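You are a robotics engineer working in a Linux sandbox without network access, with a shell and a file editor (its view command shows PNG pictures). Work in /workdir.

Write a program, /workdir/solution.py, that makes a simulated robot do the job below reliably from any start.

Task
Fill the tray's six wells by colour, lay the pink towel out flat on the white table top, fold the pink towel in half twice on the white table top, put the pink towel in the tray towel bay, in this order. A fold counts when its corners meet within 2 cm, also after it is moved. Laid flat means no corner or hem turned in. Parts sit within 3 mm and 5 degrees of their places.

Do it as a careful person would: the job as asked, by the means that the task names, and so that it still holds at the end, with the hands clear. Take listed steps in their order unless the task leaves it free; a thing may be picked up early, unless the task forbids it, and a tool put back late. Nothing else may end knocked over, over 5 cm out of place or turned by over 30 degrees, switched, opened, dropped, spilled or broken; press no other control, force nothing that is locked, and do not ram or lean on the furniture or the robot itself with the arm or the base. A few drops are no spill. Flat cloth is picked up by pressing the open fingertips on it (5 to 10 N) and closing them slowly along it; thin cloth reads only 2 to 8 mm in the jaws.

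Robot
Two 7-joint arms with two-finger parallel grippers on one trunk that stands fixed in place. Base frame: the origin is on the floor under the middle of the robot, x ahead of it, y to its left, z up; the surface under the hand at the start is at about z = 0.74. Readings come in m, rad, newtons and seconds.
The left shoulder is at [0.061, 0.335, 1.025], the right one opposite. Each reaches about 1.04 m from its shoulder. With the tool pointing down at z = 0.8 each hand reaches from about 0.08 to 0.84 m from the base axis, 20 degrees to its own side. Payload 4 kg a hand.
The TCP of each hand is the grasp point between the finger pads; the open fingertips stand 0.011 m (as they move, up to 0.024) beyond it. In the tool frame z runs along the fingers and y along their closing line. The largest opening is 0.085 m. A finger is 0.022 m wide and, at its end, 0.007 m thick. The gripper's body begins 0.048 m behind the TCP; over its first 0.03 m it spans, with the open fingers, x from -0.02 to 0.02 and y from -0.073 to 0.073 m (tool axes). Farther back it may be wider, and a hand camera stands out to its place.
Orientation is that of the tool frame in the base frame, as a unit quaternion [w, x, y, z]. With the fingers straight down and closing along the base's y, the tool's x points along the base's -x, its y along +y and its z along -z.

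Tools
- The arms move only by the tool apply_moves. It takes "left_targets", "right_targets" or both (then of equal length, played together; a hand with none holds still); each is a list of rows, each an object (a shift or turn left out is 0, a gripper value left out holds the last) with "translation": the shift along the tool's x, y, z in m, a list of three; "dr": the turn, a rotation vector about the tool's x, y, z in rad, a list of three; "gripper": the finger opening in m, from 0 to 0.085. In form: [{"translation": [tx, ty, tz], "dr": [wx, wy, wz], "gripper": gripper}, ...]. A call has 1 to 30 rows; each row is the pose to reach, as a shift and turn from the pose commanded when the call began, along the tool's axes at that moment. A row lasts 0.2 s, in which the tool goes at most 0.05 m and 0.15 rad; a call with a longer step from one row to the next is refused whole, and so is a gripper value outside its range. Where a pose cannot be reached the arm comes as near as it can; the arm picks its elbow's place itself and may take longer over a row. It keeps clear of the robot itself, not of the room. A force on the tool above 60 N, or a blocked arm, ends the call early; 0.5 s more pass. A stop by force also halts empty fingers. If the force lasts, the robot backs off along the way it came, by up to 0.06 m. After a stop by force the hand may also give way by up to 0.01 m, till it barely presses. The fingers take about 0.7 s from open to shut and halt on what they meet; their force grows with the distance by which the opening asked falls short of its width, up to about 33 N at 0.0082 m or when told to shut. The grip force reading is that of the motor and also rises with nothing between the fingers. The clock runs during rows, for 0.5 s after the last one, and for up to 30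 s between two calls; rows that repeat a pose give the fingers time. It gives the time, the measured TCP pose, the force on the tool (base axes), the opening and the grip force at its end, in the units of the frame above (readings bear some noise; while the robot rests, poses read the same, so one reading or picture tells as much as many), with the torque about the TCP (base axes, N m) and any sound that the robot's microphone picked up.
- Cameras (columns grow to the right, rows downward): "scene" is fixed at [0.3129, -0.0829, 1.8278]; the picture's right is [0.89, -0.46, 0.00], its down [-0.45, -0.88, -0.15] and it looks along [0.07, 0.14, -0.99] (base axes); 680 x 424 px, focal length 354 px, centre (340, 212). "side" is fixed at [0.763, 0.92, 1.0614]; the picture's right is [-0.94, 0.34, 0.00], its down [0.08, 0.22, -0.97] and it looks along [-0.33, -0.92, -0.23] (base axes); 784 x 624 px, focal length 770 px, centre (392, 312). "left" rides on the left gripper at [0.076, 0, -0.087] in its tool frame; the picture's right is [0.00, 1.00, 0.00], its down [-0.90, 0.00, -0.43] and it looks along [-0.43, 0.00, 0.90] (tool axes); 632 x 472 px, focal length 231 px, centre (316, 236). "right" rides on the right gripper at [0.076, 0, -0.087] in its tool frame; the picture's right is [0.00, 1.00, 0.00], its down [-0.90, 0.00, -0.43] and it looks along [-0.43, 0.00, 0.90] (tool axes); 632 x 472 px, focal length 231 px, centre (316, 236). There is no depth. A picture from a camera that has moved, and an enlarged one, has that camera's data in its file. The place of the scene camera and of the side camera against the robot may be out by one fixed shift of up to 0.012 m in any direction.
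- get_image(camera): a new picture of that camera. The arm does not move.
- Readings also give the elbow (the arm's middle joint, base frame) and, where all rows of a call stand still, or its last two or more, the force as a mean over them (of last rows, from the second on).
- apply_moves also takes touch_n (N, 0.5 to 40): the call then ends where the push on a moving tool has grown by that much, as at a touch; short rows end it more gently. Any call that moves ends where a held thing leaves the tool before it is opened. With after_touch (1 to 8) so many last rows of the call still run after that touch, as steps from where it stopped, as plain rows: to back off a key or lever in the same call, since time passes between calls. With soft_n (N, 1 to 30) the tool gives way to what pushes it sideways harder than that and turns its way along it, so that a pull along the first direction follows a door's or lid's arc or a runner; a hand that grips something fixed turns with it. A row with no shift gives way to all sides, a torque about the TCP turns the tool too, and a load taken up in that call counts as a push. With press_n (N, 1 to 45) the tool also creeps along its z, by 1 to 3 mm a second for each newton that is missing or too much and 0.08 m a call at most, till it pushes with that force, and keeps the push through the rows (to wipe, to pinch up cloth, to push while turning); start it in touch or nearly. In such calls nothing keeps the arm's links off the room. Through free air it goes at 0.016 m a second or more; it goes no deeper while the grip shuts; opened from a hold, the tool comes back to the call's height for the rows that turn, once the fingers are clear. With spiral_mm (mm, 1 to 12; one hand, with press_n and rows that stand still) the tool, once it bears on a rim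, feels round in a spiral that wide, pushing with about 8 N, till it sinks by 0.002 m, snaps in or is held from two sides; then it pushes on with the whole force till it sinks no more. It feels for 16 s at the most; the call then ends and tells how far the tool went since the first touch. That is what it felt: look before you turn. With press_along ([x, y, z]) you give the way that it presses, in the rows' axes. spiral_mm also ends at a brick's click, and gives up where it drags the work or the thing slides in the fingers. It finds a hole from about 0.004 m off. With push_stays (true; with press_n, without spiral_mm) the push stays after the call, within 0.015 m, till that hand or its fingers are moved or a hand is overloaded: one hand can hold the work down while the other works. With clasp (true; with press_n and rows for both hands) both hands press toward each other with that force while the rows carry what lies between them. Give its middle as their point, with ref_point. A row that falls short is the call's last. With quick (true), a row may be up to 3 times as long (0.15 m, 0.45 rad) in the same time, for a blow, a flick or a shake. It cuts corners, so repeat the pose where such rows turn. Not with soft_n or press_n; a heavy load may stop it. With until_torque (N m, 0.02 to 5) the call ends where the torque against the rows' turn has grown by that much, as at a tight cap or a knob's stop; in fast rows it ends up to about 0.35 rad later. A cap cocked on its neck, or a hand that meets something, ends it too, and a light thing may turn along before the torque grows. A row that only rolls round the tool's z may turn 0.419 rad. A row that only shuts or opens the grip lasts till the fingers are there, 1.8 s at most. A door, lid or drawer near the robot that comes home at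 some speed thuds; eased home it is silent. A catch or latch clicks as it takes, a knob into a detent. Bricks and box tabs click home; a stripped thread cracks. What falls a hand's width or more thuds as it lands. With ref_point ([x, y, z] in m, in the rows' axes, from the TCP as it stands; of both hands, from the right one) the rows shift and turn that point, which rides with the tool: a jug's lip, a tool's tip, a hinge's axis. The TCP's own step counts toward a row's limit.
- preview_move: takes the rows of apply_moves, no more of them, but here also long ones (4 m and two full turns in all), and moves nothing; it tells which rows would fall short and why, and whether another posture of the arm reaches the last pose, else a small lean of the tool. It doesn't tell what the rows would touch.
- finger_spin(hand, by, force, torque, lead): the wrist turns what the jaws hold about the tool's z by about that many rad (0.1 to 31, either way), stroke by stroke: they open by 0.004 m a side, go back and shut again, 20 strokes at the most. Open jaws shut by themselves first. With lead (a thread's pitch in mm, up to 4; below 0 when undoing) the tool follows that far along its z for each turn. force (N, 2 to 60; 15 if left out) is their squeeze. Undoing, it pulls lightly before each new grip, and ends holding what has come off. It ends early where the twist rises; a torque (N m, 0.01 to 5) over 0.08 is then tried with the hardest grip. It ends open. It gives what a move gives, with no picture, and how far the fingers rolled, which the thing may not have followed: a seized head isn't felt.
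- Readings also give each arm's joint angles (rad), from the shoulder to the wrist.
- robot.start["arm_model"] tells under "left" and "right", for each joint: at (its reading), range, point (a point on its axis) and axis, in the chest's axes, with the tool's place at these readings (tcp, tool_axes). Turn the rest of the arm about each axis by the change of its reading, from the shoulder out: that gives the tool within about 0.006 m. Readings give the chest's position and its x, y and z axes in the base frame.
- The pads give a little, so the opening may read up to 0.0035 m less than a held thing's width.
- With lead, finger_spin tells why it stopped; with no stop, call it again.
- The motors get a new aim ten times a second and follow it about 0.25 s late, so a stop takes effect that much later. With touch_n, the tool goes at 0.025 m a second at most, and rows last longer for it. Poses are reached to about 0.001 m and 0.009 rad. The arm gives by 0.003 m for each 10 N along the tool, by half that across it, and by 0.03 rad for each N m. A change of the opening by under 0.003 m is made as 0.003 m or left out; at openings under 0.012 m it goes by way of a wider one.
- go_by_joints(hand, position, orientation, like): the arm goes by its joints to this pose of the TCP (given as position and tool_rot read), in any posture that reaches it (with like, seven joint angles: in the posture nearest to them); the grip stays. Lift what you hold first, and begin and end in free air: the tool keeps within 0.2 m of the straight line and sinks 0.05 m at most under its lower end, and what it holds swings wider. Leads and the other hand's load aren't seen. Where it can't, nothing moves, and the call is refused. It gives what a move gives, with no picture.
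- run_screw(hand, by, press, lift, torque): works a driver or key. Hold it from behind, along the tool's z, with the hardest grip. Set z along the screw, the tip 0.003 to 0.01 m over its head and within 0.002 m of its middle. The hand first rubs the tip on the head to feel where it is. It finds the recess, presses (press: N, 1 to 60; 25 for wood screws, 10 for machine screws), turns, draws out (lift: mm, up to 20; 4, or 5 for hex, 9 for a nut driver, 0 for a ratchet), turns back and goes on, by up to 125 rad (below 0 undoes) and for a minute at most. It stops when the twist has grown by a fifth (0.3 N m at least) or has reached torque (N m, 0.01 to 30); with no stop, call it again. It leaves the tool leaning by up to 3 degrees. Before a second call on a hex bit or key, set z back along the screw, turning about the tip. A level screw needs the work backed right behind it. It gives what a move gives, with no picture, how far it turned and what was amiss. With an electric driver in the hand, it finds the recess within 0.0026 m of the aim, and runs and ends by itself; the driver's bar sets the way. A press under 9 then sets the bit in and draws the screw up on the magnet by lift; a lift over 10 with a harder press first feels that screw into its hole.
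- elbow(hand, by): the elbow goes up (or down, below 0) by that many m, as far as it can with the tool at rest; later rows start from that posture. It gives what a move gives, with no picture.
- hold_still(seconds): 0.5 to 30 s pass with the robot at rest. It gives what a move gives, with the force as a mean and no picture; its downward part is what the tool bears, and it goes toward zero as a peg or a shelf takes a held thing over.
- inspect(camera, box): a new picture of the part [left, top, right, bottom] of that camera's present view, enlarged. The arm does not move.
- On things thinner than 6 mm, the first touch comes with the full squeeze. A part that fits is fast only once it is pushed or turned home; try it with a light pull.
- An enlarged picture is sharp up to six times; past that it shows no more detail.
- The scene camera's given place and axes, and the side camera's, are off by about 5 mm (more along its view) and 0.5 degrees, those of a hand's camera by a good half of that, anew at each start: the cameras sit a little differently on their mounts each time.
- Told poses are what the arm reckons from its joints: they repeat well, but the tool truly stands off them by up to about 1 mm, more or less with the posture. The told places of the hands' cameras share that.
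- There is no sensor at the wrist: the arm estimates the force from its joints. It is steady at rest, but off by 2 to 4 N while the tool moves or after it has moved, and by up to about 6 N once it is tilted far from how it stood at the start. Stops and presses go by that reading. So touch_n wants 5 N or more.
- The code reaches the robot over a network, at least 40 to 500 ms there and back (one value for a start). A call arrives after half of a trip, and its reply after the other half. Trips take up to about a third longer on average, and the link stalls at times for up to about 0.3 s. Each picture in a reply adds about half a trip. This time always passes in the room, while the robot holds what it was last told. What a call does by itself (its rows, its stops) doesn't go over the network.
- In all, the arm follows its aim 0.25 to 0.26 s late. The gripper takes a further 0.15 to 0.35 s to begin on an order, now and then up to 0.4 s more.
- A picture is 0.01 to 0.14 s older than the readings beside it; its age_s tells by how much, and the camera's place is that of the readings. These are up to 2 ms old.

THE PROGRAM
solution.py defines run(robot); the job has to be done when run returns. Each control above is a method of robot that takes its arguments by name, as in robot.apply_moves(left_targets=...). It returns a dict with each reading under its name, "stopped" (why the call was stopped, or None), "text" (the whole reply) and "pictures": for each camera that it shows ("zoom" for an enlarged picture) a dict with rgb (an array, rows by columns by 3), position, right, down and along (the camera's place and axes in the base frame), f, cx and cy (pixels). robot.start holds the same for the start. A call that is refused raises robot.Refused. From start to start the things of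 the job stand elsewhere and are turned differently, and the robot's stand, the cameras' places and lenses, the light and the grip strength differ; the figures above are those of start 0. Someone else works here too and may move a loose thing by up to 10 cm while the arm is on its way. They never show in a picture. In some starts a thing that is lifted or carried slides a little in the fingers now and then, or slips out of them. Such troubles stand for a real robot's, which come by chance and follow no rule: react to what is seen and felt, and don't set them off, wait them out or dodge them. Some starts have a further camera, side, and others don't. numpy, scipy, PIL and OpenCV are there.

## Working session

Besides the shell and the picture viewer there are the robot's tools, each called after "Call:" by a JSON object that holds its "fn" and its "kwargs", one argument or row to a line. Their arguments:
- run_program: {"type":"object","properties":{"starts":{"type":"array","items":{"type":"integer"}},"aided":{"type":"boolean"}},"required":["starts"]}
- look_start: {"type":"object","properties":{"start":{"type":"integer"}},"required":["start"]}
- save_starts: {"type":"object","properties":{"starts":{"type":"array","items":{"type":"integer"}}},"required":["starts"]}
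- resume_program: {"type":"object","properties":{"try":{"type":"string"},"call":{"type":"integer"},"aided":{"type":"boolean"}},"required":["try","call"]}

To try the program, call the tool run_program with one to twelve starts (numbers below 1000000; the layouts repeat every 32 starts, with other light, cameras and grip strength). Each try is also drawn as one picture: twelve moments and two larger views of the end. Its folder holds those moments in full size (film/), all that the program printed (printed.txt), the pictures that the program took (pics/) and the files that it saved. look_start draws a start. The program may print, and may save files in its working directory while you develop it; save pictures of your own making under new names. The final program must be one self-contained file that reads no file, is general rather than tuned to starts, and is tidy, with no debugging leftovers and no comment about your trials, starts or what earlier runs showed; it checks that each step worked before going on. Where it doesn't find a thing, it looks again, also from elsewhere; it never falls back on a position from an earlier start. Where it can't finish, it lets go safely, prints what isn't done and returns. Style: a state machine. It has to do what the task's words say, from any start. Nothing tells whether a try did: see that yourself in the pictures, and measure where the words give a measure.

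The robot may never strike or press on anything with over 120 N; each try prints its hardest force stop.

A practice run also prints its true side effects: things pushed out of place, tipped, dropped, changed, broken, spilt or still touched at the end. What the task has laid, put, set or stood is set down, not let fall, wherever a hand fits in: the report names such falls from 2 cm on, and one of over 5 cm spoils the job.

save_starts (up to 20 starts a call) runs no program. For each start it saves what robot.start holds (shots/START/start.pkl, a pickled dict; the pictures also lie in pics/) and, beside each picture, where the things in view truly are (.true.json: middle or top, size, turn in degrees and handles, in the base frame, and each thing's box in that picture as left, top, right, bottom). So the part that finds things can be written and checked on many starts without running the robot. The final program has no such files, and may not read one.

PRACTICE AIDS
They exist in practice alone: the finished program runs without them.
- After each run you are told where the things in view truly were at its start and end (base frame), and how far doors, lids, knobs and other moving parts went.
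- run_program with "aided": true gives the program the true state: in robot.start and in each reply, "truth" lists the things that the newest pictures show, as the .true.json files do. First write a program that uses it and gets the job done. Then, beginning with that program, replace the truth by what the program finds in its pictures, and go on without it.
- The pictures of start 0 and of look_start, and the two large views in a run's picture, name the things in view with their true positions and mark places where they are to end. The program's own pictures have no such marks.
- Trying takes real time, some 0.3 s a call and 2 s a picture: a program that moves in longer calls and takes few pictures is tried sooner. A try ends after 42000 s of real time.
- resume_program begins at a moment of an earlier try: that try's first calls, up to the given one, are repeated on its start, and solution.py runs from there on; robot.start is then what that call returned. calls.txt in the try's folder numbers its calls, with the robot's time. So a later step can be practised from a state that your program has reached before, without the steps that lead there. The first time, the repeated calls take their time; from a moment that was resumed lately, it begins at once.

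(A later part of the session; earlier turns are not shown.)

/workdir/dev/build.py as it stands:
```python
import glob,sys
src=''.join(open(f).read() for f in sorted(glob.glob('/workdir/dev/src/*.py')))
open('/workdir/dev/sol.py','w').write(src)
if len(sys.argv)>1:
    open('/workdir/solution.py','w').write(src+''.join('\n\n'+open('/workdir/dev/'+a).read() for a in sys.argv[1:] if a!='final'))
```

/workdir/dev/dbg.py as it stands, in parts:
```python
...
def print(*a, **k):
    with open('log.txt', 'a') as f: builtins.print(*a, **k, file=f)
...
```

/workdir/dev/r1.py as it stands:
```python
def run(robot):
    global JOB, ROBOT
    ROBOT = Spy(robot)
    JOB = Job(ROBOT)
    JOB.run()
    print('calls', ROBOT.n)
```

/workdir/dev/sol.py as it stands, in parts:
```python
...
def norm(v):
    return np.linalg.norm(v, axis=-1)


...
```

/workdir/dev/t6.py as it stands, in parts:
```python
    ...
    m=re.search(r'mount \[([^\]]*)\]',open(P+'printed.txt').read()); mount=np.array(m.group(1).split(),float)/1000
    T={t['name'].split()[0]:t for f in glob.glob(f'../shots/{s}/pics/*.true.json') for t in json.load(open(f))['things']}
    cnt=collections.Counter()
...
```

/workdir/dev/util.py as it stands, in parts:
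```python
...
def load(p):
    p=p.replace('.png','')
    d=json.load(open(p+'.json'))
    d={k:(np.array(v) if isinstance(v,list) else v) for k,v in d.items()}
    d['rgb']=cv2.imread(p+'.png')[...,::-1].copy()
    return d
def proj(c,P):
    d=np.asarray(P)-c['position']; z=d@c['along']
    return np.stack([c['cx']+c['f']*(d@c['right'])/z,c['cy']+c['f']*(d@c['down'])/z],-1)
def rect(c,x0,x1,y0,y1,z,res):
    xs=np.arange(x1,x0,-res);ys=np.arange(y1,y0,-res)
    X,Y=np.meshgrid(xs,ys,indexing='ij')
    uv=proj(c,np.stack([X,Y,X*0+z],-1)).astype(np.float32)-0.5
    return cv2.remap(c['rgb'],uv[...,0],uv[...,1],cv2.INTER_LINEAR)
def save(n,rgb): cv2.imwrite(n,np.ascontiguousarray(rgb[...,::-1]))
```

```bash
cd /workdir; cat dev/lib0.py | tail -40; cat dev/util.py; cat dev/mont.py; python3 -c "
import json
d=json.load(open('shots/3/pics/000_scene.true.json')) if __import__('os').path.exists('shots/3/pics/000_scene.true.json') else None
print(json.dumps(d)[:3000])
"; ls shots/3 shots/3/pics; tail -5 runs/009_start3/calls.txt
```

```text
    def move(self, ways, speed=0.22, turn=0.6, slow_grip=False, rest=0, **opts):
        ways = {h: (w if isinstance(w, list) else [w]) for h, w in ways.items()}
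        at = {h: self.pose[h].but(grip=self.grip[h] if slow_grip else None) for h in ways}
        tr = {h: [] for h in ways}
        for k in range(len(next(iter(ways.values())))):
            n = 1
            for h in ways:
                a, b = at[h], ways[h][k]
                ang = math.hypot(b.yaw - a.yaw, np.linalg.norm(b.lean - a.lean))
                n = max(n, math.ceil(np.linalg.norm(b.xyz - a.xyz) / (speed * 0.2)), math.ceil(ang / (turn * 0.2)))
                if slow_grip and b.grip is not None and a.grip is not None: n = max(n, math.ceil(abs(b.grip - a.grip) / (slow_grip * 0.2)))
            for h in ways:
                tr[h] += [at[h].towards(ways[h][k], (i + 1) / n) for i in range(n)]
                at[h] = ways[h][k] if slow_grip else ways[h][k].but()
        for h in ways: tr[h] += [tr[h][-1]] * rest
        n = len(next(iter(tr.values()))); parts = math.ceil(n / 30); size = math.ceil(n / parts)
        for i in range(0, n, size):
            args = {h + "_targets": self.rows(h, tr[h][i:i + size]) for h in ways}
            r = self.robot.apply_moves(**args, **opts)
            for h in ways:
                self.pose[h] = tr[h][i:i + size][-1]
                for p in tr[h][i:i + size]:
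                    if p.grip is not None: self.grip[h] = p.grip
            self.note(r)
            if r["stopped"]: print('STOPPED', r['stopped']); break
        for h in ways:
            e = np.linalg.norm(self.pose[h].xyz - tr[h][-1].xyz)
            if e > 0.004 and not opts: print('SHORT', h, round(e, 4), [l for l in r['text'].split('\n') if ':' not in l or 'short' in l])
        return r

def towel(robot, cam='scene', tag=''):
    r = robot.get_image(camera=cam)
    for t in r.get('truth', []):
        if t['name'] == 'pink towel':
            c = np.array(t['own_corners'])
            print(tag, 'own', c.tolist(), 'open', t['lies_open'], 'top', t['top_z'], 'sides', np.linalg.norm(c - np.roll(c, 1, 0), axis=1).round(3), {k: v for k, v in t.items() if k not in ('name', 'centre', 'corners', 'top_z', 'own_corners', 'lies_open', 'box')})
            return c
def say(A, tag=''):
    r = A.last
    print(tag, 't', r['time'], *[f"| {h} {r[h+'_position']} F{r[h+'_force']} w{r[h+'_grip_width']} g{r[h+'_grasp_force']}" for h in HANDS], r['stopped'] or '', r.get('sound', ''))
import json,cv2,numpy as np,pickle,glob
np.set_printoptions(precision=4,suppress=True,linewidth=200)
def load(p):
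    p=p.replace('.png','')
    d=json.load(open(p+'.json'))
    d={k:(np.array(v) if isinstance(v,list) else v) for k,v in d.items()}
    d['rgb']=cv2.imread(p+'.png')[...,::-1].copy()
    return d
def proj(c,P):
    d=np.asarray(P)-c['position']; z=d@c['along']
    return np.stack([c['cx']+c['f']*(d@c['right'])/z,c['cy']+c['f']*(d@c['down'])/z],-1)
def rect(c,x0,x1,y0,y1,z,res):
    xs=np.arange(x1,x0,-res);ys=np.arange(y1,y0,-res)
    X,Y=np.meshgrid(xs,ys,indexing='ij')
    uv=proj(c,np.stack([X,Y,X*0+z],-1)).astype(np.float32)-0.5
    return cv2.remap(c['rgb'],uv[...,0],uv[...,1],cv2.INTER_LINEAR)
def save(n,rgb): cv2.imwrite(n,np.ascontiguousarray(rgb[...,::-1]))
import sys,cv2,numpy as np
def mont(files,out,cols=3,w=None):
    ims=[cv2.imread(f) for f in files]
    if w: ims=[cv2.resize(i,(w,int(i.shape[0]*w/i.shape[1])),interpolation=cv2.INTER_AREA if w<i.shape[1] else cv2.INTER_CUBIC) for i in ims]
    H=max(i.shape[0] for i in ims);W=max(i.shape[1] for i in ims)
    rows=(len(ims)+cols-1)//cols
    M=np.zeros((H*rows,W*cols,3),np.uint8)
    for k,i in enumerate(ims):
        y,x=k//cols*H,k%cols*W
        M[y:y+i.shape[0],x:x+i.shape[1]]=i
        cv2.putText(M,files[k][-28:],(x+3,y+12),0,0.4,(0,255,255),1)
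    cv2.imwrite(out,M)
if __name__=='__main__':
    mont(sys.argv[4:],sys.argv[1],int(sys.argv[2]),int(sys.argv[3]) or None)
{"time_s": 0.0, "things": [{"name": "green mask cup", "centre": [0.511, 0.274, 0.763], "size": [0.054, 0.054, 0.046], "yaw": -94.0, "tilt": 0, "foot_top_z": [0.74, 0.786], "box": [422, 257, 444, 276]}, {"name": "orange scrub pot", "centre": [0.58, 0.265, 0.765], "size": [0.04, 0.04, 0.05], "yaw": -85.0, "tilt": 0, "foot_top_z": [0.74, 0.79], "box": [414, 281, 432, 296]}, {"name": "blue toner flask", "centre": [0.761, 0.356, 0.783], "size": [0.028, 0.028, 0.086], "yaw": 35.0, "tilt": 0, "foot_top_z": [0.74, 0.826], "box": [428, 356, 445, 373]}, {"name": "black charcoal tub", "centre": [0.499, -0.05, 0.766], "size": [0.033, 0.033, 0.052], "yaw": 168.0, "tilt": 0, "foot_top_z": [0.74, 0.792], "box": [321, 219, 332, 232]}, {"name": "red balm stick", "centre": [0.525, 0.207, 0.771], "size": [0.022, 0.022, 0.062], "yaw": -36.0, "tilt": 0, "foot_top_z": [0.74, 0.802], "box": [403, 259, 415, 268]}, {"name": "purple face roller", "centre": [0.403, -0.033, 0.796], "size": [0.05, 0.018, 0.113], "yaw": 44.0, "tilt": 0, "foot_top_z": [0.74, 0.853], "box": [338, 184, 348, 201]}, {"name": "pink towel", "centre": [0.743, 0.14, 0.759], "corners": [[0.633, 0.194, 0.752], [0.619, 0.041, 0.755], [0.849, 0.086, 0.748], [0.796, 0.235, 0.75]], "top_z": 0.795, "own_corners": [[0.757, 0.147, 0.743], [0.849, 0.086, 0.748], [0.616, 0.049, 0.743], [0.734, 0.268, 0.744]], "lies_open": 0.36, "box": [329, 276, 406, 366]}, {"name": "white table top", "top": [0.558, -0.306, 0.74], "size": [1.423, 0.72], "yaw": 90.0}, {"name": "tray towel bay", "top": [0.34, 0.175, 0.745], "size": [0.202, 0.204], "yaw": 90.0}, {"name": "facial tray", "centre": [0.34, 0.219, 0.752], "size": [0.304,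 0.218, 0.024], "yaw": -90.0, "tilt": 0, "foot_top_z": [0.74, 0.764], "box": [370, 154, 491, 257]}, {"name": "roller holder", "centre": [0.598, 0.344, 0.753], "size": [0.05, 0.05, 0.026], "yaw": -90.0, "tilt": 0, "foot_top_z": [0.74, 0.766], "box": [436, 295, 454, 313]}]}
shots/3:
pics
start.pkl

shots/3/pics:
000_left.json
000_left.png
000_left.true.json
000_right.json
000_right.png
000_right.true.json
000_scene.json
000_scene.png
000_scene.true.json
000_side.json
000_side.png
000_side.true.json
142 168.5 s apply_moves
143 169.7 s apply_moves
144 170.9 s apply_moves
145 171.0 s get_image
146 171.2 s inspect
```

View /workdir/start0/pics/000_scene.png

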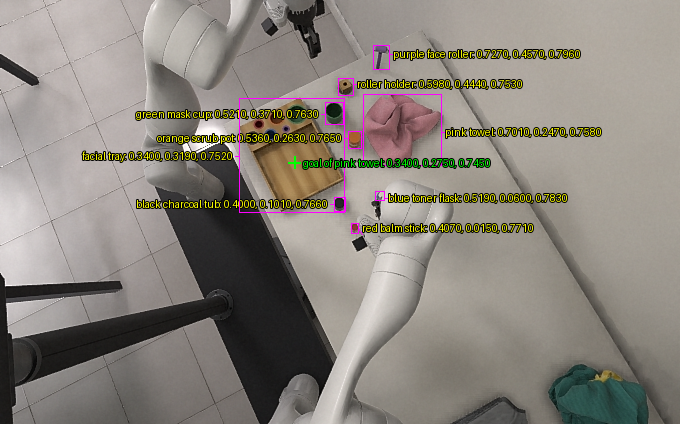

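```bash
cd /workdir/dev; python3 build.py dbg.py r1.py; cat summ.py summ2.py | head -40
```

```text
import pickle,json,glob,numpy as np
for s in range(32):
    d=pickle.load(open(f'shots/{s}/start.pkl','rb'))
    th={}
    for f in glob.glob(f'shots/{s}/pics/*.true.json'):
        for t in json.load(open(f))['things']: th[t['name']]=t
    print('==',s,'L',d['left_position'],'R',d['right_position'],'chest',d['chest position'],{c:(p['rgb'].shape[:2],p['f']) for c,p in d['pictures'].items()}, d['pictures']['scene']['position'])
    for n,t in th.items():
        print('   ',n,t.get('centre',t.get('top')),t.get('size'),t.get('yaw'),t.get('tilt',''),t.get('lies_open',''),t.get('top_z',''))
import pickle,json,glob,numpy as np
for s in range(32):
    d=pickle.load(open(f'shots/{s}/start.pkl','rb'))
    th={}
    for f in glob.glob(f'shots/{s}/pics/*.true.json'):
        for t in json.load(open(f))['things']: th[t['name']]=t
    tr=th['facial tray']; ro=th['purple face roller']; tw=th['pink towel']
    print(s,'tray',tr['centre'][:2],tr['yaw'],'table',th['white table top']['top'],'roll',ro['centre'],ro['tilt'],'hold',th.get('roller holder',{}).get('centre',[0,0])[:2],'tw',tw['centre'][:2],tw['lies_open'],len(th),'side' in d['pictures'], [n for n,t in th.items() if t.get('tilt',0)])
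```

Call:
{"fn": "run_program", "kwargs": {
  "starts": [5,7,13,14,15,16,17,18],
  "aided": true
}}

```text
start 5: the program ran to its end; ended at 284 s after 197 calls; force stops 0; side effects: none; picture: runs/010_start5/film.png
truly, at the start (base frame, m): green mask cup middle [0.543, 0.45, 0.763], turned 83.0 degrees; orange scrub pot middle [0.578, 0.367, 0.765], turned -115.0 degrees; blue toner flask middle [0.578, 0.236, 0.783], turned 80.0 degrees; black charcoal tub middle [0.567, 0.003, 0.766], turned 43.0 degrees; red balm stick middle [0.704, 0.155, 0.771], turned -126.0 degrees; purple face roller middle [0.61, 0.452, 0.796], turned -130.0 degrees; pink towel middle [0.78, 0.25, 0.759], its own corners [[0.798, 0.26, 0.743], [0.884, 0.192, 0.748], [0.644, 0.157, 0.743], [0.786, 0.38, 0.743]], 38% lying open; white table top top [0.608, -0.206, 0.74], turned 90.0 degrees; tray towel bay top [0.39, 0.275, 0.745], turned 90.0 degrees; facial tray middle [0.39, 0.319, 0.752], turned -90.0 degrees; roller holder middle [0.648, 0.444, 0.753], turned -90.0 degrees
truly, at the end (base frame, m): green mask cup middle [0.464, 0.424, 0.768], turned 67.0 degrees; orange scrub pot middle [0.401, 0.442, 0.77], turned -101.0 degrees; blue toner flask middle [0.36, 0.402, 0.788], turned 64.0 degrees; black charcoal tub middle [0.305, 0.417, 0.771], turned 103.0 degrees; red balm stick middle [0.342, 0.449, 0.776], turned -20.0 degrees; purple face roller middle [0.412, 0.394, 0.801], turned -165.0 degrees; pink towel middle [0.78, 0.25, 0.759], its own corners [[0.798, 0.26, 0.743], [0.884, 0.191, 0.748], [0.644, 0.157, 0.743], [0.786, 0.38, 0.743]], 38% lying open; white table top top [0.608, -0.206, 0.74], turned 90.0 degrees; tray towel bay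 top [0.39, 0.275, 0.745], turned 90.0 degrees; folded grey t-shirt middle [0.462, -0.74, 0.769], turned -89.0 degrees; folded grey t-shirt middle [0.479, -0.735, 0.749], turned -91.0 degrees

start 7: the program ran to its end; ended at 170 s after 130 calls; force stops 0; side effects: none; picture: runs/010_start7/film.png
truly, at the start (base frame, m): green mask cup middle [0.575, 0.258, 0.763], turned -115.0 degrees; orange scrub pot middle [0.594, 0.17, 0.765], turned -65.0 degrees; blue toner flask middle [0.631, -0.052, 0.783], turned 108.0 degrees; black charcoal tub middle [0.457, -0.136, 0.766], turned 30.0 degrees; red balm stick middle [0.545, 0.098, 0.771], turned 125.0 degrees; purple face roller middle [0.801, 0.312, 0.796], turned -161.0 degrees; pink towel middle [0.772, 0.115, 0.761], its own corners [[0.772, 0.142, 0.743], [0.883, 0.087, 0.746], [0.681, 0.032, 0.743], [0.745, 0.233, 0.753]], 29% lying open; white table top top [0.608, -0.306, 0.74], turned 90.0 degrees; tray towel bay top [0.39, 0.175, 0.745], turned 90.0 degrees; facial tray middle [0.39, 0.219, 0.752], turned -90.0 degrees; roller holder middle [0.648, 0.343, 0.753], turned -90.0 degrees
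truly, at the end (base frame, m): green mask cup middle [0.463, 0.324, 0.768], turned -100.0 degrees; orange scrub pot middle [0.403, 0.343, 0.77], turned -34.0 degrees; blue toner flask middle [0.36, 0.301, 0.788], turned 108.0 degrees; black charcoal tub middle [0.305, 0.317, 0.771], turned 75.0 degrees; red balm stick middle [0.342, 0.348, 0.776], turned -160.0 degrees; purple face roller middle [0.412, 0.295, 0.802], turned 180.0 degrees; pink towel middle [0.772, 0.115, 0.761], its own corners [[0.772, 0.142, 0.743], [0.883, 0.087, 0.746], [0.681, 0.032, 0.743], [0.745, 0.233, 0.753]], 29% lying open; white table top top [0.608, -0.306, 0.74], turned 90.0 degrees; tray towel bay top [0.39, 0.175, 0.745], turned 90.0 degrees; facial tray middle [0.39, 0.219, 0.752], turned -90.0 degrees; roller holder middle [0.648, 0.343, 0.753], turned -90.0 degrees

start 13: the program ran to its end; ended at 209 s after 125 calls; force stops 0; side effects: none; picture: runs/010_start13/film.png
truly, at the start (base frame, m): green mask cup middle [0.566, 0.438, 0.763], turned -95.0 degrees; orange scrub pot middle [0.612, 0.349, 0.765], turned 128.0 degrees; blue toner flask middle [0.517, 0.057, 0.783], turned -87.0 degrees; black charcoal tub middle [0.58, 0.269, 0.766], turned 64.0 degrees; red balm stick middle [0.487, 0.005, 0.771], turned -134.0 degrees; purple face roller middle [0.729, 0.458, 0.796], turned -23.0 degrees; pink towel middle [0.798, 0.235, 0.759], its own corners [[0.811, 0.245, 0.743], [0.913, 0.222, 0.753], [0.701, 0.142, 0.743], [0.79, 0.338, 0.757]], 32% lying open; white table top top [0.608, -0.206, 0.74], turned 90.0 degrees; tray towel bay top [0.39, 0.275, 0.745], turned 90.0 degrees; facial tray middle [0.39, 0.319, 0.752], turned -90.0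 degrees; roller holder middle [0.648, 0.443, 0.753], turned -90.0 degrees
truly, at the end (base frame, m): green mask cup middle [0.463, 0.423, 0.768], turned -95.0 degrees; orange scrub pot middle [0.401, 0.443, 0.77], turned 143.0 degrees; blue toner flask middle [0.359, 0.401, 0.788], turned -86.0 degrees; black charcoal tub middle [0.305, 0.417, 0.771], turned 63.0 degrees; red balm stick middle [0.342, 0.449, 0.776], turned -14.0 degrees; purple face roller middle [0.41, 0.395, 0.801], turned 15.0 degrees; pink towel middle [0.798, 0.235, 0.759], its own corners [[0.811, 0.245, 0.743], [0.913, 0.222, 0.753], [0.701, 0.142, 0.743], [0.79, 0.338, 0.757]], 32% lying open; white table top top [0.608, -0.206, 0.74], turned 90.0 degrees; tray towel bay top [0.39, 0.275, 0.745], turned 90.0 degrees; facial tray middle [0.39, 0.319, 0.752], turned -90.0 degrees; roller holder middle [0.648, 0.443, 0.753], turned -90.0 degrees; folded grey t-shirt middle [0.462, -0.74, 0.769], turned -89.0 degrees; folded grey t-shirt middle [0.479, -0.735, 0.749], turned -91.0 degrees

start 14: the program ran to its end; ended at 281 s after 197 calls; force stops 0; side effects: none; picture: runs/010_start14/film.png
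truly, at the start (base frame, m): green mask cup middle [0.501, 0.341, 0.763], turned -113.0 degrees; orange scrub pot middle [0.516, 0.254, 0.765], turned -119.0 degrees; blue toner flask middle [0.421, -0.048, 0.783], turned 82.0 degrees; black charcoal tub middle [0.321, -0.031, 0.766], turned 110.0 degrees; red balm stick middle [0.535, 0.073, 0.771], turned -42.0 degrees; purple face roller middle [0.688, 0.444, 0.796], turned 19.0 degrees; pink towel middle [0.746, 0.203, 0.758], its own corners [[0.758, 0.215, 0.743], [0.856, 0.173, 0.746], [0.652, 0.129, 0.743], [0.703, 0.324, 0.743]], 35% lying open; white table top top [0.558, -0.256, 0.74], turned 90.0 degrees; tray towel bay top [0.34, 0.225, 0.745], turned 90.0 degrees; facial tray middle [0.34, 0.269, 0.752], turned -90.0 degrees; roller holder middle [0.598, 0.393, 0.753], turned -90.0 degrees
truly, at the end (base frame, m): green mask cup middle [0.413, 0.373, 0.768], turned -113.0 degrees; orange scrub pot middle [0.351, 0.392, 0.77], turned -89.0 degrees; blue toner flask middle [0.309, 0.35, 0.788], turned 97.0 degrees; black charcoal tub middle [0.253, 0.366, 0.771], turned 169.0 degrees; red balm stick middle [0.291, 0.398, 0.776], turned 63.0 degrees; purple face roller middle [0.36, 0.345, 0.801], turned 0.0 degrees; pink towel middle [0.746, 0.203, 0.758], its own corners [[0.758, 0.215, 0.743], [0.856, 0.173, 0.746], [0.652, 0.129, 0.743], [0.703, 0.324, 0.743]], 35% lying open; white table top top [0.558, -0.256, 0.74], turned 90.0 degrees; tray towel bay top [0.339, 0.224, 0.745], turned 90.0 degrees; folded grey t-shirt middle [0.412, -0.79, 0.769], turned -89.0 degrees; folded grey t-shirt middle [0.429, -0.785, 0.749], turned -91.0 degrees

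start 15: the program ran to its end; ended at 174 s after 128 calls; force stops 0; side effects: none; picture: runs/010_start15/film.png
truly, at the start (base frame, m): green mask cup middle [0.567, 0.241, 0.763], turned -77.0 degrees; orange scrub pot middle [0.466, 0.024, 0.765], turned -156.0 degrees; blue toner flask middle [0.713, 0.334, 0.783], turned -113.0 degrees; black charcoal tub middle [0.61, -0.098, 0.766], turned -174.0 degrees; red balm stick middle [0.589, -0.003, 0.771], turned 71.0 degrees; purple face roller middle [0.537, 0.398, 0.796], turned -180.0 degrees; pink towel middle [0.785, 0.145, 0.758], its own corners [[0.8, 0.152, 0.743], [0.883, 0.082, 0.748], [0.652, 0.069, 0.743], [0.79, 0.276, 0.744]], 37% lying open; white table top top [0.608, -0.306, 0.74], turned 90.0 degrees; tray towel bay top [0.39, 0.175, 0.745], turned 90.0 degrees; facial tray middle [0.39, 0.219, 0.752], turned -90.0 degrees; roller holder middle [0.648, 0.344, 0.753], turned -90.0 degrees
truly, at the end (base frame, m): green mask cup middle [0.464, 0.323, 0.768], turned -62.0 degrees; orange scrub pot middle [0.401, 0.343, 0.77], turned -96.0 degrees; blue toner flask middle [0.36, 0.301, 0.788], turned -144.0 degrees; black charcoal tub middle [0.305, 0.316, 0.771], turned -40.0 degrees; red balm stick middle [0.341, 0.349, 0.776], turned 117.0 degrees; purple face roller middle [0.412, 0.294, 0.802], turned 180.0 degrees; pink towel middle [0.785, 0.145, 0.758], its own corners [[0.8, 0.152, 0.743], [0.883, 0.082, 0.748], [0.652, 0.069, 0.743], [0.79, 0.276, 0.744]], 37% lying open; white table top top [0.608, -0.306, 0.74], turned 90.0 degrees; tray towel bay top [0.39, 0.175, 0.745], turned 90.0 degrees; facial tray middle [0.39, 0.219, 0.752], turned -90.0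 degrees; roller holder middle [0.648, 0.344, 0.753], turned -90.0 degrees

start 16: the program ran to its end; ended at 174 s after 137 calls; force stops 0; side effects: none; picture: runs/010_start16/film.png
truly, at the start (base frame, m): green mask cup middle [0.559, 0.335, 0.763], turned 115.0 degrees; orange scrub pot middle [0.565, 0.212, 0.765], turned 90.0 degrees; blue toner flask middle [0.7, -0.043, 0.783], turned 0.0 degrees; black charcoal tub middle [0.637, -0.018, 0.766], turned -179.0 degrees; red balm stick middle [0.515, -0.053, 0.771], turned 52.0 degrees; purple face roller middle [0.697, 0.376, 0.796], turned 14.0 degrees; pink towel middle [0.763, 0.166, 0.758], its own corners [[0.773, 0.176, 0.743], [0.874, 0.125, 0.748], [0.655, 0.101, 0.743], [0.749, 0.292, 0.743]], 38% lying open; white table top top [0.608, -0.306, 0.74], turned 90.0 degrees; tray towel bay top [0.39, 0.175, 0.745], turned 90.0 degrees; facial tray middle [0.39, 0.219, 0.752], turned -90.0 degrees; roller holder middle [0.648, 0.343, 0.753], turned -90.0 degrees
truly, at the end (base frame, m): green mask cup middle [0.464, 0.324, 0.768], turned 115.0 degrees; orange scrub pot middle [0.401, 0.342, 0.77], turned 116.0 degrees; blue toner flask middle [0.359, 0.3, 0.788], turned -14.0 degrees; black charcoal tub middle [0.304, 0.316, 0.771], turned -60.0 degrees; red balm stick middle [0.342, 0.348, 0.776], turned 157.0 degrees; purple face roller middle [0.41, 0.295, 0.802], turned 0.0 degrees; pink towel middle [0.763, 0.166, 0.758], its own corners [[0.773, 0.176, 0.743], [0.874, 0.125, 0.748], [0.655, 0.101, 0.743], [0.749, 0.292, 0.743]], 38% lying open; white table top top [0.608, -0.306, 0.74], turned 90.0 degrees; tray towel bay top [0.39, 0.174, 0.745], turned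 90.0 degrees; facial tray middle [0.389, 0.218, 0.752], turned -90.0 degrees; roller holder middle [0.648, 0.343, 0.753], turned -90.0 degrees

start 17: the program ran to its end; ended at 176 s after 130 calls; force stops 0; side effects: none; picture: runs/010_start17/film.png
truly, at the start (base frame, m): green mask cup middle [0.503, 0.418, 0.763], turned -94.0 degrees; orange scrub pot middle [0.483, 0.278, 0.765], turned 87.0 degrees; blue toner flask middle [0.545, -0.03, 0.783], turned -178.0 degrees; black charcoal tub middle [0.533, 0.17, 0.766], turned -114.0 degrees; red balm stick middle [0.543, 0.268, 0.771], turned -74.0 degrees; purple face roller middle [0.712, 0.409, 0.796], turned 163.0 degrees; pink towel middle [0.74, 0.197, 0.759], its own corners [[0.755, 0.204, 0.743], [0.859, 0.183, 0.75], [0.655, 0.112, 0.743], [0.723, 0.304, 0.751]], 36% lying open; white table top top [0.558, -0.256, 0.74], turned 90.0 degrees; tray towel bay top [0.34, 0.225, 0.745], turned 90.0 degrees; roller holder middle [0.598, 0.393, 0.753], turned -90.0 degrees; facial tray middle [0.34, 0.269, 0.752], turned -90.0 degrees
truly, at the end (base frame, m): green mask cup middle [0.414, 0.374, 0.768], turned -109.0 degrees; orange scrub pot middle [0.351, 0.392, 0.77], turned 103.0 degrees; blue toner flask middle [0.31, 0.351, 0.788], turned -178.0 degrees; black charcoal tub middle [0.255, 0.367, 0.771], turned -54.0 degrees; red balm stick middle [0.291, 0.398, 0.776], turned -28.0 degrees; purple face roller middle [0.362, 0.344, 0.802], turned 180.0 degrees; pink towel middle [0.74, 0.197, 0.759], its own corners [[0.755, 0.204, 0.743], [0.859, 0.183, 0.75], [0.655, 0.112, 0.743], [0.723, 0.304, 0.751]], 36% lying open; white table top top [0.558, -0.256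, 0.74], turned 90.0 degrees; tray towel bay top [0.34, 0.224, 0.745], turned 90.0 degrees; facial tray middle [0.34, 0.268, 0.752], turned -90.0 degrees; roller holder middle [0.598, 0.393, 0.753], turned -90.0 degrees; folded grey t-shirt middle [0.412, -0.79, 0.769], turned -89.0 degrees; folded grey t-shirt middle [0.429, -0.785, 0.749], turned -91.0 degrees

start 18: the program ran to its end; ended at 163 s after 125 calls; force stops 0; side effects: none; picture: runs/010_start18/film.png
truly, at the start (base frame, m): green mask cup middle [0.57, 0.319, 0.763], turned -73.0 degrees; orange scrub pot middle [0.599, 0.221, 0.765], turned -73.0 degrees; blue toner flask middle [0.617, 0.027, 0.783], turned -94.0 degrees; black charcoal tub middle [0.512, 0.017, 0.766], turned 38.0 degrees; red balm stick middle [0.565, 0.097, 0.771], turned 84.0 degrees; purple face roller middle [0.81, 0.39, 0.796], turned 39.0 degrees; pink towel middle [0.79, 0.198, 0.759], its own corners [[0.803, 0.211, 0.743], [0.9, 0.153, 0.748], [0.688, 0.125, 0.743], [0.773, 0.325, 0.744]], 36% lying open; white table top top [0.608, -0.256, 0.74], turned 90.0 degrees; tray towel bay top [0.39, 0.225, 0.745], turned 90.0 degrees; roller holder middle [0.648, 0.393, 0.753], turned -90.0 degrees; facial tray middle [0.39, 0.269, 0.752], turned -90.0 degrees
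truly, at the end (base frame, m): green mask cup middle [0.463, 0.373, 0.768], turned -74.0 degrees; orange scrub pot middle [0.402, 0.392, 0.77], turned -44.0 degrees; blue toner flask middle [0.36, 0.35, 0.788], turned -93.0 degrees; black charcoal tub middle [0.305, 0.366, 0.771], turned 68.0 degrees; red balm stick middle [0.341, 0.398, 0.776], turned 144.0 degrees; purple face roller middle [0.411, 0.344, 0.801], turned 0.0 degrees; pink towel middle [0.79, 0.198, 0.759], its own corners [[0.803, 0.211, 0.743], [0.9, 0.153, 0.748], [0.688, 0.125, 0.743], [0.773, 0.325, 0.744]], 36% lying open; white table top top [0.608, -0.256, 0.74], turned 90.0 degrees; tray towel bay top [0.39, 0.224, 0.745], turned 90.0 degrees; facial tray middle [0.39, 0.268, 0.752], turned -90.0 degrees; roller holder middle [0.648, 0.393, 0.753], turned -90.0 degrees; folded grey t-shirt middle [0.462, -0.79, 0.769], turned -89.0 degrees; folded grey t-shirt middle [0.479, -0.785, 0.749], turned -91.0 degrees
```

```bash
cd /workdir/runs; for s in 5 7 13 14 15 16 17 18; do echo "--- $s"; grep -v "==\|sight \|held \|mount\|found" 010_start$s/log.txt | cut -c1-150 | head -40; done | head -170
```

```text
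--- 5
[  59.4] rise -19.2178 stopped in row 2 (left hand): the force on the tool changed  err [ 0.   0.1 -0.2]
[  61.9] seated red [-0.465  -0.0188  0.    ] 0.8833 err [-0.7  0.1  0. ]
[  81.8] rise -19.0759 stopped in row 2 (left hand): the force on the tool changed  err [ 0.3  0.1 -0.1]
[  84.6] seated black [0.9325 0.4938 0.    ] 0.8852 err [-0.9  0.2  0. ]
[ 105.0] rise -19.1086 stopped in row 2 (left hand): the force on the tool changed  err [-0.2  0.  -0.1]
[ 107.2] seated blue [0. 0. 0.] 0.0 err [-0.5 -0.9  0. ]
release: the blue part does not sit in its well
[ 142.8] rise -18.7714 stopped in row 2 (left hand): the force on the tool changed  err [0.  0.5 0.2]
[ 145.3] seated orange [-0.1815 -0.1906  0.    ] 1.0 err [0.2 1.1 0. ]
[ 163.6] rise -19.3527 stopped in row 2 (left hand): the force on the tool changed  err [ 0.3  0.3 -0.3]
[ 166.1] seated green [-0.4493  0.1776  0.    ] 0.9583 err [-0.6 -0.   0. ]
[ 184.5] rise -19.0199 stopped in row 2 (left hand): the force on the tool changed  err [-0.8  0.7 -0.5] TILT 1
[ 187.2] seated purple [-1.1667 -0.6406  0.    ] 0.6949 err [-0.7  0.9 -0.5]
survey: no part is in sight
survey: no part is in sight
survey: no part is in sight
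survey: no part is in sight
survey: no part is in sight
survey: no part is in sight
survey: no part is in sight
survey: no part is in sight
given up in survey
calls 197
--- 7
[  57.1] rise -19.1289 stopped in row 2 (left hand): the force on the tool changed  err [-1.7 -1.4 -0.1]
[  59.5] seated black [0.0534 0.0564 0.    ] 0.8793 err [-1.4 -1.3 -0. ]
[  78.6] rise -19.1604 stopped in row 2 (left hand): the force on the tool changed  err [-1.2 -0.9 -0.2]
[  81.0] seated red [-0.7896 -0.6283  0.    ] 0.8667 err [-1.2 -0.3 -0. ]
[ 101.0] rise -19.1099 stopped in row 2 (left hand): the force on the tool changed  err [-1.2 -0.6 -0.1]
[ 103.2] seated blue [0.0656 0.4707 0.    ] 0.4516 err [-1.4 -1.4 -0. ]
[ 120.2] rise -18.9074 stopped in row 2 (left hand): the force on the tool changed  err [-2.  -0.6  0.1]
[ 122.4] seated orange [1.0377 0.1905 0.    ] 1.0 err [-2.4 -1.2 -0. ]
[ 139.5] rise -19.1311 stopped in row 2 (left hand): the force on the tool changed  err [-0.8 -1.2 -0.1]
[ 141.9] seated green [-1.0554  0.5688  0.    ] 0.9697 err [-0.2 -1.5 -0. ]
[ 160.9] rise -0.5306 stopped in row 2 (left hand): the force on the tool changed  err [-1.8 -1.6 -0. ] TILT 2
[ 167.1] rise -19.2038 stopped in row 2 (left hand): the force on the tool changed  err [-1.7 -0.9 -0.7] TILT 1
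[ 169.5] seated purple [-1.6749  0.4317  0.    ] 0.6923 err [-1.3 -1.  -0.5]
calls 130
--- 13
[  66.9] rise -19.4728 stopped in row 2 (left hand): the force on the tool changed  err [ 0.2  0.7 -0.4]
[  69.9] seated black [0.9341 0.7659 0.    ] 0.8226 err [-0.6  0.3  0. ]
[  97.7] rise -19.2912 stopped in row 2 (left hand): the force on the tool changed  err [-0.9  0.6 -0.3]
[ 100.4] seated red [0.1164 0.2854 0.    ] 0.8852 err [-0.6  0.2  0. ]
[ 125.9] rise -19.074 stopped in row 2 (left hand): the force on the tool changed  err [ 1.1 -1.  -0. ]
[ 129.2] seated blue [-0.5479  0.8319  0.    ] 0.6774 err [0.5 0.  0. ]
[ 151.8] rise -19.2123 stopped in row 2 (left hand): the force on the tool changed  err [-0.3  0.7 -0.2]
[ 154.5] seated orange [-1.0571  0.0114  0.    ] 0.9344 err [0.2 0.8 0. ]
[ 176.9] rise -19.2907 stopped in row 2 (left hand): the force on the tool changed  err [-0.2  1.3 -0.3]
[ 180.1] seated green [-0.2352 -0.9641  0.    ] 0.9839 err [-0.2  2.   0. ]
[ 204.3] rise -19.4741 stopped in row 2 (left hand): the force on the tool changed  err [-0.5  0.7 -0.9] TILT 2
[ 207.4] seated purple [-1.6847 -0.1939  0.    ] 0.8033 err [1.  0.7 0.5]
calls 125
--- 14
[  58.6] rise -14.8856 stopped in row 2 (left hand): the force on the tool changed  err [ 0.3 -0.1  4.1]
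[  60.8] seated black [-2.3161 -0.9537  0.    ] 0.8214 err [-0.2  0.5 -0. ]
[  80.9] rise -19.0756 stopped in row 2 (left hand): the force on the tool changed  err [-2.6  0.4 -0.1]
[  83.6] seated red [ 0.0174 -0.4937  0.    ] 0.9333 err [-2.8 -0.1 -0. ]
[ 103.3] rise -18.6949 stopped in row 2 (left hand): the force on the tool changed  err [-1.5  0.1  0.3]
[ 105.5] seated blue [ 0.0131 -0.8729  0.    ] 0.2581 err [-2.5  0.3 -0. ]
release: the blue part does not sit in its well
[ 139.0] rise -18.9037 stopped in row 2 (left hand): the force on the tool changed  err [-2.5  0.1  0.1]
[ 141.5] seated orange [ 0.5603 -0.0167  0.    ] 1.0 err [-2.8  0.2 -0. ]
[ 158.5] rise -19.0362 stopped in row 2 (left hand): the force on the tool changed  err [-1.9  0.7 -0.1]
[ 161.5] seated green [ 0.0373 -0.0677  0.    ] 0.9365 err [-2.7  0.7 -0. ]
[ 179.5] rise -19.1331 stopped in row 2 (left hand): the force on the tool changed  err [-0.9  1.  -0.7] TILT 1
[ 181.7] seated purple [-1.5018  0.6142  0.    ] 0.6441 err [-1.3 -0.3  0.5]
survey: no part is in sight
survey: no part is in sight
survey: no part is in sight
survey: no part is in sight
survey: no part is in sight
survey: no part is in sight
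survey: no part is in sight
survey: no part is in sight
given up in survey
calls 197
--- 15
[  58.1] rise -19.2409 stopped in row 2 (left hand): the force on the tool changed  err [ 0.5  0.8 -0.2]
[  60.6] seated black [0.5859 0.3201 0.    ] 0.8438 err [-0.   1.3  0.1]
[  82.7] rise -19.2271 stopped in row 2 (left hand): the force on the tool changed  err [ 1.2 -0.2 -0.2]
[  85.1] seated red [-1.4473  0.1214  0.    ] 0.918 err [1.8 0.1 0.1]
[ 105.2] rise -18.4223 stopped in row 2 (left hand): the force on the tool changed  err [-0.7  1.5 -0.4] TILT 3
[ 107.6] seated blue [-0.2298  0.4692  0.    ] 0.6562 err [0.5 0.  0.1]
[ 127.2] rise -18.7642 stopped in row 2 (left hand): the force on the tool changed  err [1.1 0.4 0.3]
[ 130.2] seated orange [-0.2819  0.3801  0.    ] 1.0 err [1.6 0.3 0.1]
[ 147.2] rise -19.3078 stopped in row 2 (left hand): the force on the tool changed  err [ 0.7  0.7 -0.2]
[ 149.9] seated green [ 0.7138 -0.2299  0.    ] 0.9692 err [0.6 1.1 0.1]
[ 171.3] rise -19.38 stopped in row 2 (left hand): the force on the tool changed  err [-0.5  1.  -0.8] TILT 1
[ 173.8] seated purple [-0.9941 -0.3579  0.    ] 0.7333 err [ 0.8  1.2 -0.4]
calls 128
--- 16
grasp: the black part's outline is not clear
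[  69.4] rise -19.0416 stopped in row 2 (left hand): the force on the tool changed  err [ 0.4 -0.7 -0. ]
[  71.6] seated black [-0.4117 -0.4731  0.    ] 0.8594 err [1.5 0.6 0. ]
[  94.0] rise -19.0305 stopped in row 2 (left hand): the force on the tool changed  err [ 0.4 -0.9  0. ]
[  96.6] seated red [-0.2409 -0.316   0.    ] 0.8833 err [-0.1 -0.7  0. ]
[ 115.1] rise -18.6398 stopped in row 2 (left hand): the force on the tool changed  err [ 2.4 -3.4  0.4] TILT 2
[ 117.3] seated blue [-0.4619  0.2943  0.    ] 0.5333 err [ 0.9 -0.9  0. ]
[ 134.0] rise -18.8336 stopped in row 2 (left hand): the force on the tool changed  err [-0.5 -0.8  0.2]
[ 136.1] seated orange [ 0.2322 -0.0973  0.    ] 1.0 err [ 0.1 -0.4  0. ]
[ 152.5] rise -19.2427 stopped in row 2 (left hand): the force on the tool changed  err [-0.3 -0.8 -0.2]
[ 154.6] seated green [0.1652 0.3008 0.    ] 0.9677 err [-0.4 -1.3  0. ]
[ 171.8] rise -19.0109 stopped in row 2 (left hand): the force on the tool changed  err [ 0.7 -0.7 -0.5] TILT 1
[ 174.1] seated purple [-1.4122  0.0559  0.    ] 0.75 err [ 1.5 -1.3 -0.5]
calls 137
--- 17
[  58.4] rise -19.4917 stopped in row 2 (left hand): the force on the tool changed  err [-1.  -0.2 -0.4]
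[  61.2] seated black [0.406 0.651 0.   ] 0.8704 err [-0.6 -0.7  0.1]
[  81.1] rise -19.2345 stopped in row 2 (left hand): the force on the tool changed  err [-0.2  0.3 -0.2]
[  83.6] seated red [-0.8344 -0.1703  0.    ] 0.8983 err [0.  0.4 0.1]
[ 103.9] rise -18.8166 stopped in row 2 (left hand): the force on the tool changed  err [ 0.8 -2.   0.2] TILT 2
[ 106.2] seated blue [0.1112 0.3192 0.    ] 0.9032 err [-0.9 -0.9  0.1]
[ 123.7] rise -19.0685 stopped in row 2 (left hand): the force on the tool changed  err [ 0.1 -0.5 -0. ]
[ 126.7] seated orange [-0.1512  0.2623  0.    ] 1.0 err [0.  0.3 0.1]
[ 144.5] rise -19.294 stopped in row 2 (left hand): the force on the tool changed  err [-1.3 -0.5 -0.2]
[ 147.4] seated green [0.4297 0.2728 0.    ] 1.0 err [-1.1 -0.7  0.1]
[ 166.8] rise 12.2103 stopped in row 1 (left hand): the force on the tool changed  err [ 2.9 -0.8 11.8]
[ 173.2] rise -19.6345 stopped in row 2 (left hand): the force on the tool changed  err [-2.1  0.  -1.1] TILT 1
[ 175.8] seated purple [-1.1516 -0.1277  0.    ] 0.8364 err [-1.2  0.3 -0.4]
calls 130
--- 18
[  57.1] rise -19.0599 stopped in row 2 (left hand): the force on the tool changed  err [ 1.  -0.2 -0.1]
[  59.4] seated black [-0.3381 -0.6079  0.    ] 0.8621 err [ 0.7  1.  -0. ]
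[  78.9] rise -19.2364 stopped in row 2 (left hand): the force on the tool changed  err [ 1.3  0.6 -0.3]
[  81.1] seated red [-0.8697 -0.5317  0.    ] 0.8689 err [ 1.7  0.7 -0. ]
[ 100.4] rise -19.2348 stopped in row 2 (left hand): the force on the tool changed  err [ 1.1  0.3 -0.3]
[ 102.7] seated blue [-0.2807 -0.4306  0.    ] 0.6774 err [ 0.7  0.9 -0. ]
[ 119.3] rise -19.3522 stopped in row 2 (left hand): the force on the tool changed  err [ 0.7  0.2 -0.4]
[ 121.5] seated orange [ 1.1643 -0.1806  0.    ] 1.0 err [ 0.5  0.9 -0. ]
[ 138.3] rise -19.3503 stopped in row 2 (left hand): the force on the tool changed  err [ 1.3  0.1 -0.4]
[ 141.2] seated green [-1.0835 -0.1495  0.    ] 0.9692 err [ 1.5  0.6 -0. ]
[ 160.3] rise -19.1622 stopped in row 2 (left hand): the force on the tool changed  err [ 1.2  0.3 -0.7] TILT 1
[ 162.5] seated purple [-1.4162 -0.4409  0.    ] 0.76 err [ 1.9  0.8 -0.5]
calls 125
```

```bash
cd /workdir/dev; ls ../runs/010_start5/pics | head -12; cat > t8.py <<'E'
from util import *
ims=[]
for s in [5,7,13,14,15,16,17,18]:
    th={}
    for f in glob.glob(f'../shots/{s}/pics/*.true.json'):
        for t in json.load(open(f))['things']: th[t['name']]=t
    tw=th['pink towel']; c=np.array(tw['centre'])
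    fs=sorted(glob.glob(f'../runs/010_start{s}/pics/*left.png'))
    best=None
    for f in fs[:8]:
        cam=load(f); uv=proj(cam,c)
        sc=abs(uv[0]-cam['cx'])/cam['f']+abs(uv[1]-cam['cy']*.6)/cam['f']+2*np.linalg.norm(cam['position'][:2]-c[:2])
        if best is None or sc<best[0]: best=(sc,cam)
    cam=best[1]; r=.001
    im=rect(cam,c[0]-.18,c[0]+.18,c[1]-.18,c[1]+.18,.745,r)[:360,:360].copy()
    for k,p in enumerate(tw['own_corners']):
        q=(int((c[1]+.18-p[1])/r),int((c[0]+.18-p[0])/r))
        cv2.circle(im,q,4,(0,255,0),1); cv2.putText(im,str(k),(q[0]+5,q[1]),0,.5,(0,255,0),1)
    ims.append(im)
save('m1.png',np.vstack([np.hstack(ims[:4]),np.hstack(ims[4:])]))
E
python3 t8.py
```

```text
000_left.json
000_left.png
000_right.json
000_right.png
000_scene.json
000_scene.png
000_side.json
000_side.png
006_left.json
006_left.png
009_left.json
009_left.png
```

View /workdir/dev/m1.png

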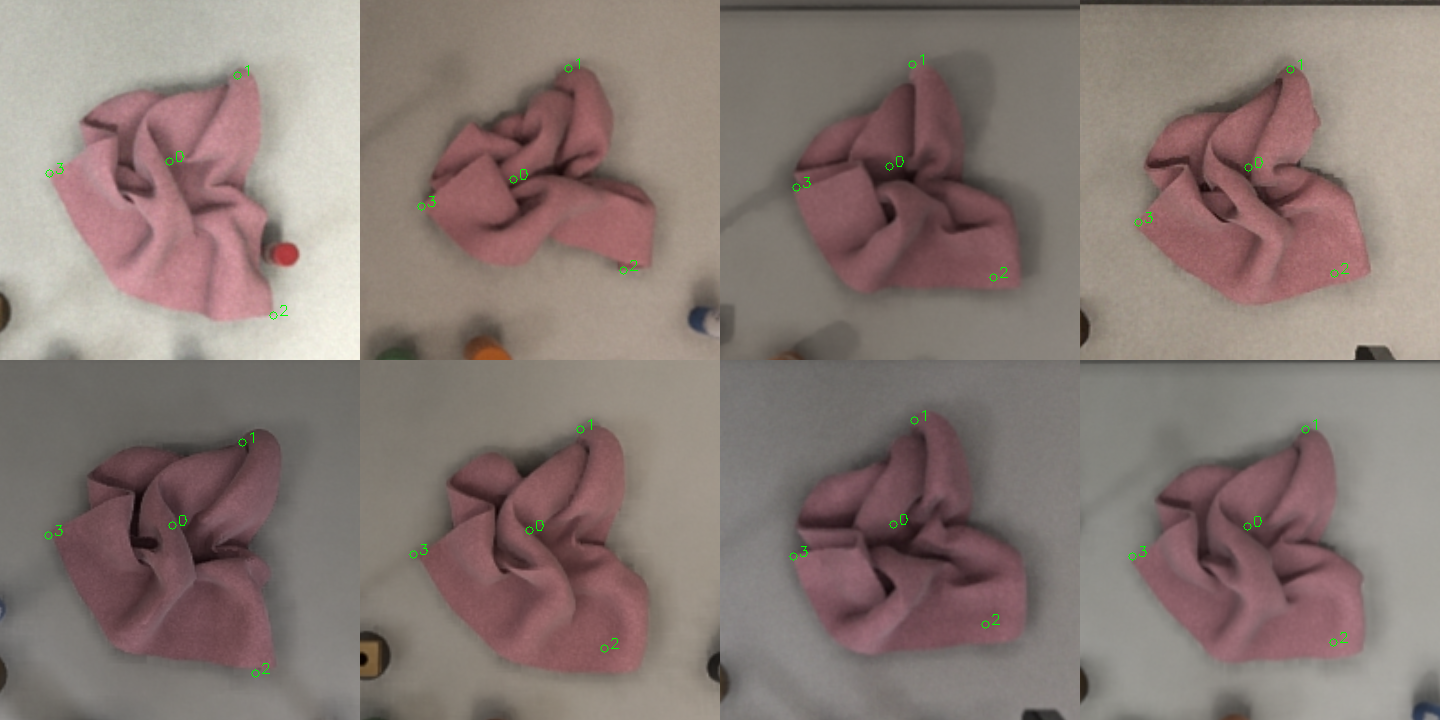

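```bash
cd /workdir/dev; cat e2.py | head -50; tail -3 ../runs/010_start18/calls.txt; ls ../runs/010_start*/pics/000_side.png; python3 - <<'E'
import json,glob
for f in glob.glob('/workdir/runs/010_start*/pics/000_side.json'): print(f[14:27],json.load(open(f))['position'],json.load(open(f))['along'])
for f in glob.glob('/workdir/runs/010_start*/pics/000_scene.json'): d=json.load(open(f));print(f[14:27],d['position'],d['along'],d['f'],d['cx'])
E
```

```text
def zoom(robot,cam,pic,P,half):
    d=np.array(P)-pic['position']; z=d@pic['along']
    u=pic['cx']+pic['f']*(d@pic['right'])/z; v=pic['cy']+pic['f']*(d@pic['down'])/z
    H,W=pic['rgb'].shape[:2]; h=pic['f']*half/z; w=h*W/H
    box=[int(max(0,u-w)),int(max(0,v-h)),int(min(W,u+w)),int(min(H,v+h))]
    return robot.inspect(camera=cam,box=box)
def tipx(w): return 0.0243-0.057+math.sqrt(0.057**2-(w/2-0.006)**2)
def run(robot):
    A=Arms(robot)
    T={t['name'].split()[0]:t for t in robot.start['truth']}
    side=robot.start['pictures']['side']
    for n in ('green','orange','blue','black','red','purple'):
        zoom(robot,'side',side,T[n]['centre'],T[n]['size'][2]*0.7)
    tr=np.array(T['facial']['centre'][:2])
    W=dict(green=(.077,.107),orange=(.015,.126),purple=(.0255,.078),blue=(-.026,.084),red=(-.0445,.1315),black=(-.081,.099))
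    A.move({'left':Pose([0.45,0.25,1.05],0),'right':Pose([0.35,-0.45,1.0],0)})
    robot.get_image(camera='left')
    for yaw in (0,-90,-180,-270):
        p=Pose([tr[0],tr[1]+0.105,0.86],D(yaw)); p.xyz-=p.rot[:,0]*0.03
        A.move({'left':p}); r=robot.get_image(camera='left'); print('CAL',yaw,A.pose['left'].xyz,A.last['left_tool_rot'],A.pose['left'].rot.T@(r['pictures']['left']['position']-A.pose['left'].xyz))
        if yaw in(0,-90): zoom(robot,'side',side,p.xyz+[0,0,0.05],0.1)
    for n,tips,dia in (('green',.025,.054),('orange',.026,.04),('black',.027,.033),('red',.034,.022),('blue',.042,.028),('purple',.088,.018)):
        c=np.array(T[n]['centre']); h=T[n]['size'][2]
        yaw=0 if n!='purple' else D((T[n]['yaw']+180)%180-180)
        zt=TABLE+tips+tipx(dia); op=min(0.085,dia+0.024)
        A.move({'left':[A.pose['left'].but(z=0.92),Pose([c[0],c[1],0.92],yaw,grip=op),Pose([c[0],c[1],TABLE+h+0.045],yaw)]})
        pic=robot.get_image(camera='left')['pictures']['left']; zoom(robot,'left',pic,c,0.05)
        A.move({'left':A.pose['left'].but(xyz=[c[0],c[1],zt])},speed=0.1)
        A.move({'left':A.pose['left'].but(grip=dia-0.004)});say(A,'grip')
        pic=robot.get_image(camera='left')['pictures']['left'];zoom(robot,'left',pic,c,0.05)
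        w=tr+W[n]; zw=zt+0.005
        A.move({'left':[A.pose['left'].but(z=zt+0.12),Pose([w[0],w[1],zt+0.12],0),Pose([w[0],w[1],zt+0.024+0.015],0)]});say(A,'over')
        pic=robot.get_image(camera='left')['pictures']['left'];zoom(robot,'left',pic,[w[0],w[1],0.785],0.06)
        r=A.move({'left':Pose([w[0],w[1],zw-0.004],0)},touch_n=7);say(A,'down %.4f'%zw)
        if A.pose['left'].xyz[2]>zw+0.005:
            r=A.move({'left':A.pose['left'].but()},press_n=8,spiral_mm=4);say(A,'spiral');print(r['text'].split('\n')[-3:])
        A.move({'left':A.pose['left'].but(grip=dia+0.008)})
        A.move({'left':A.pose['left'].but(by=(0,0,0.07))})
        r=robot.get_image(camera='left'); print([ (t['name'],t['centre'],t['tilt']) for t in r['truth'] if t['name'].split()[0] in (n,'facial')])
    A.move({'left':Pose([0.45,0.35,1.0],0)})
123 162.5 s apply_moves
124 162.6 s get_image
125 162.7 s inspect
../runs/010_start13/pics/000_side.png
../runs/010_start14/pics/000_side.png
../runs/010_start15/pics/000_side.png
../runs/010_start16/pics/000_side.png
../runs/010_start17/pics/000_side.png
../runs/010_start18/pics/000_side.png
../runs/010_start5/pics/000_side.png
../runs/010_start7/pics/000_side.png
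010_start5/pi [0.2292, -0.7842, 1.0507] [0.2486, 0.9503, -0.1872]
010_start13/p [0.1397, 0.8174, 1.2308] [0.4303, -0.7744, -0.4638]
010_start16/p [0.6359, -0.8782, 1.2616] [-0.1722, 0.8766, -0.4493]
010_start7/pi [0.0774, 1.485, 1.3713] [0.2837, -0.9112, -0.2988]
010_start18/p [0.1725, 0.8526, 1.1095] [0.4156, -0.8698, -0.2661]
010_start15/p [0.7356, -0.8541, 1.2033] [-0.2766, 0.882, -0.3815]
010_start17/p [0.4066, 0.8691, 1.2212] [0.0627, -0.8923, -0.447]
010_start14/p [0.2621, 0.9117, 1.061] [0.25, -0.9465, -0.204]
010_start5/pi [0.5245, -0.0587, 1.7998] [-0.0513, 0.1261, -0.9907] 395.4 340.0
010_start13/p [0.6483, 0.0611, 2.1724] [-0.1208, -0.0011, -0.9927] 582.5 340.0
010_start16/p [0.7914, -0.1936, 1.7675] [-0.3497, 0.1889, -0.9176] 464.8 340.0
010_start7/pi [0.6501, -0.2335, 1.8274] [-0.0796, 0.2082, -0.9748] 426.8 340.0
010_start18/p [0.313, -0.0806, 1.8424] [0.1967, 0.0502, -0.9792] 425.7 340.0
010_start15/p [0.645, -0.2429, 1.7767] [-0.0919, 0.2116, -0.973] 431.2 340.0
010_start17/p [0.7884, -0.1512, 1.7598] [-0.3759, 0.1994, -0.9049] 485.9 340.0
010_start14/p [0.6203, -0.0819, 1.831] [-0.2173, 0.1667, -0.9618] 519.6 340.0
```

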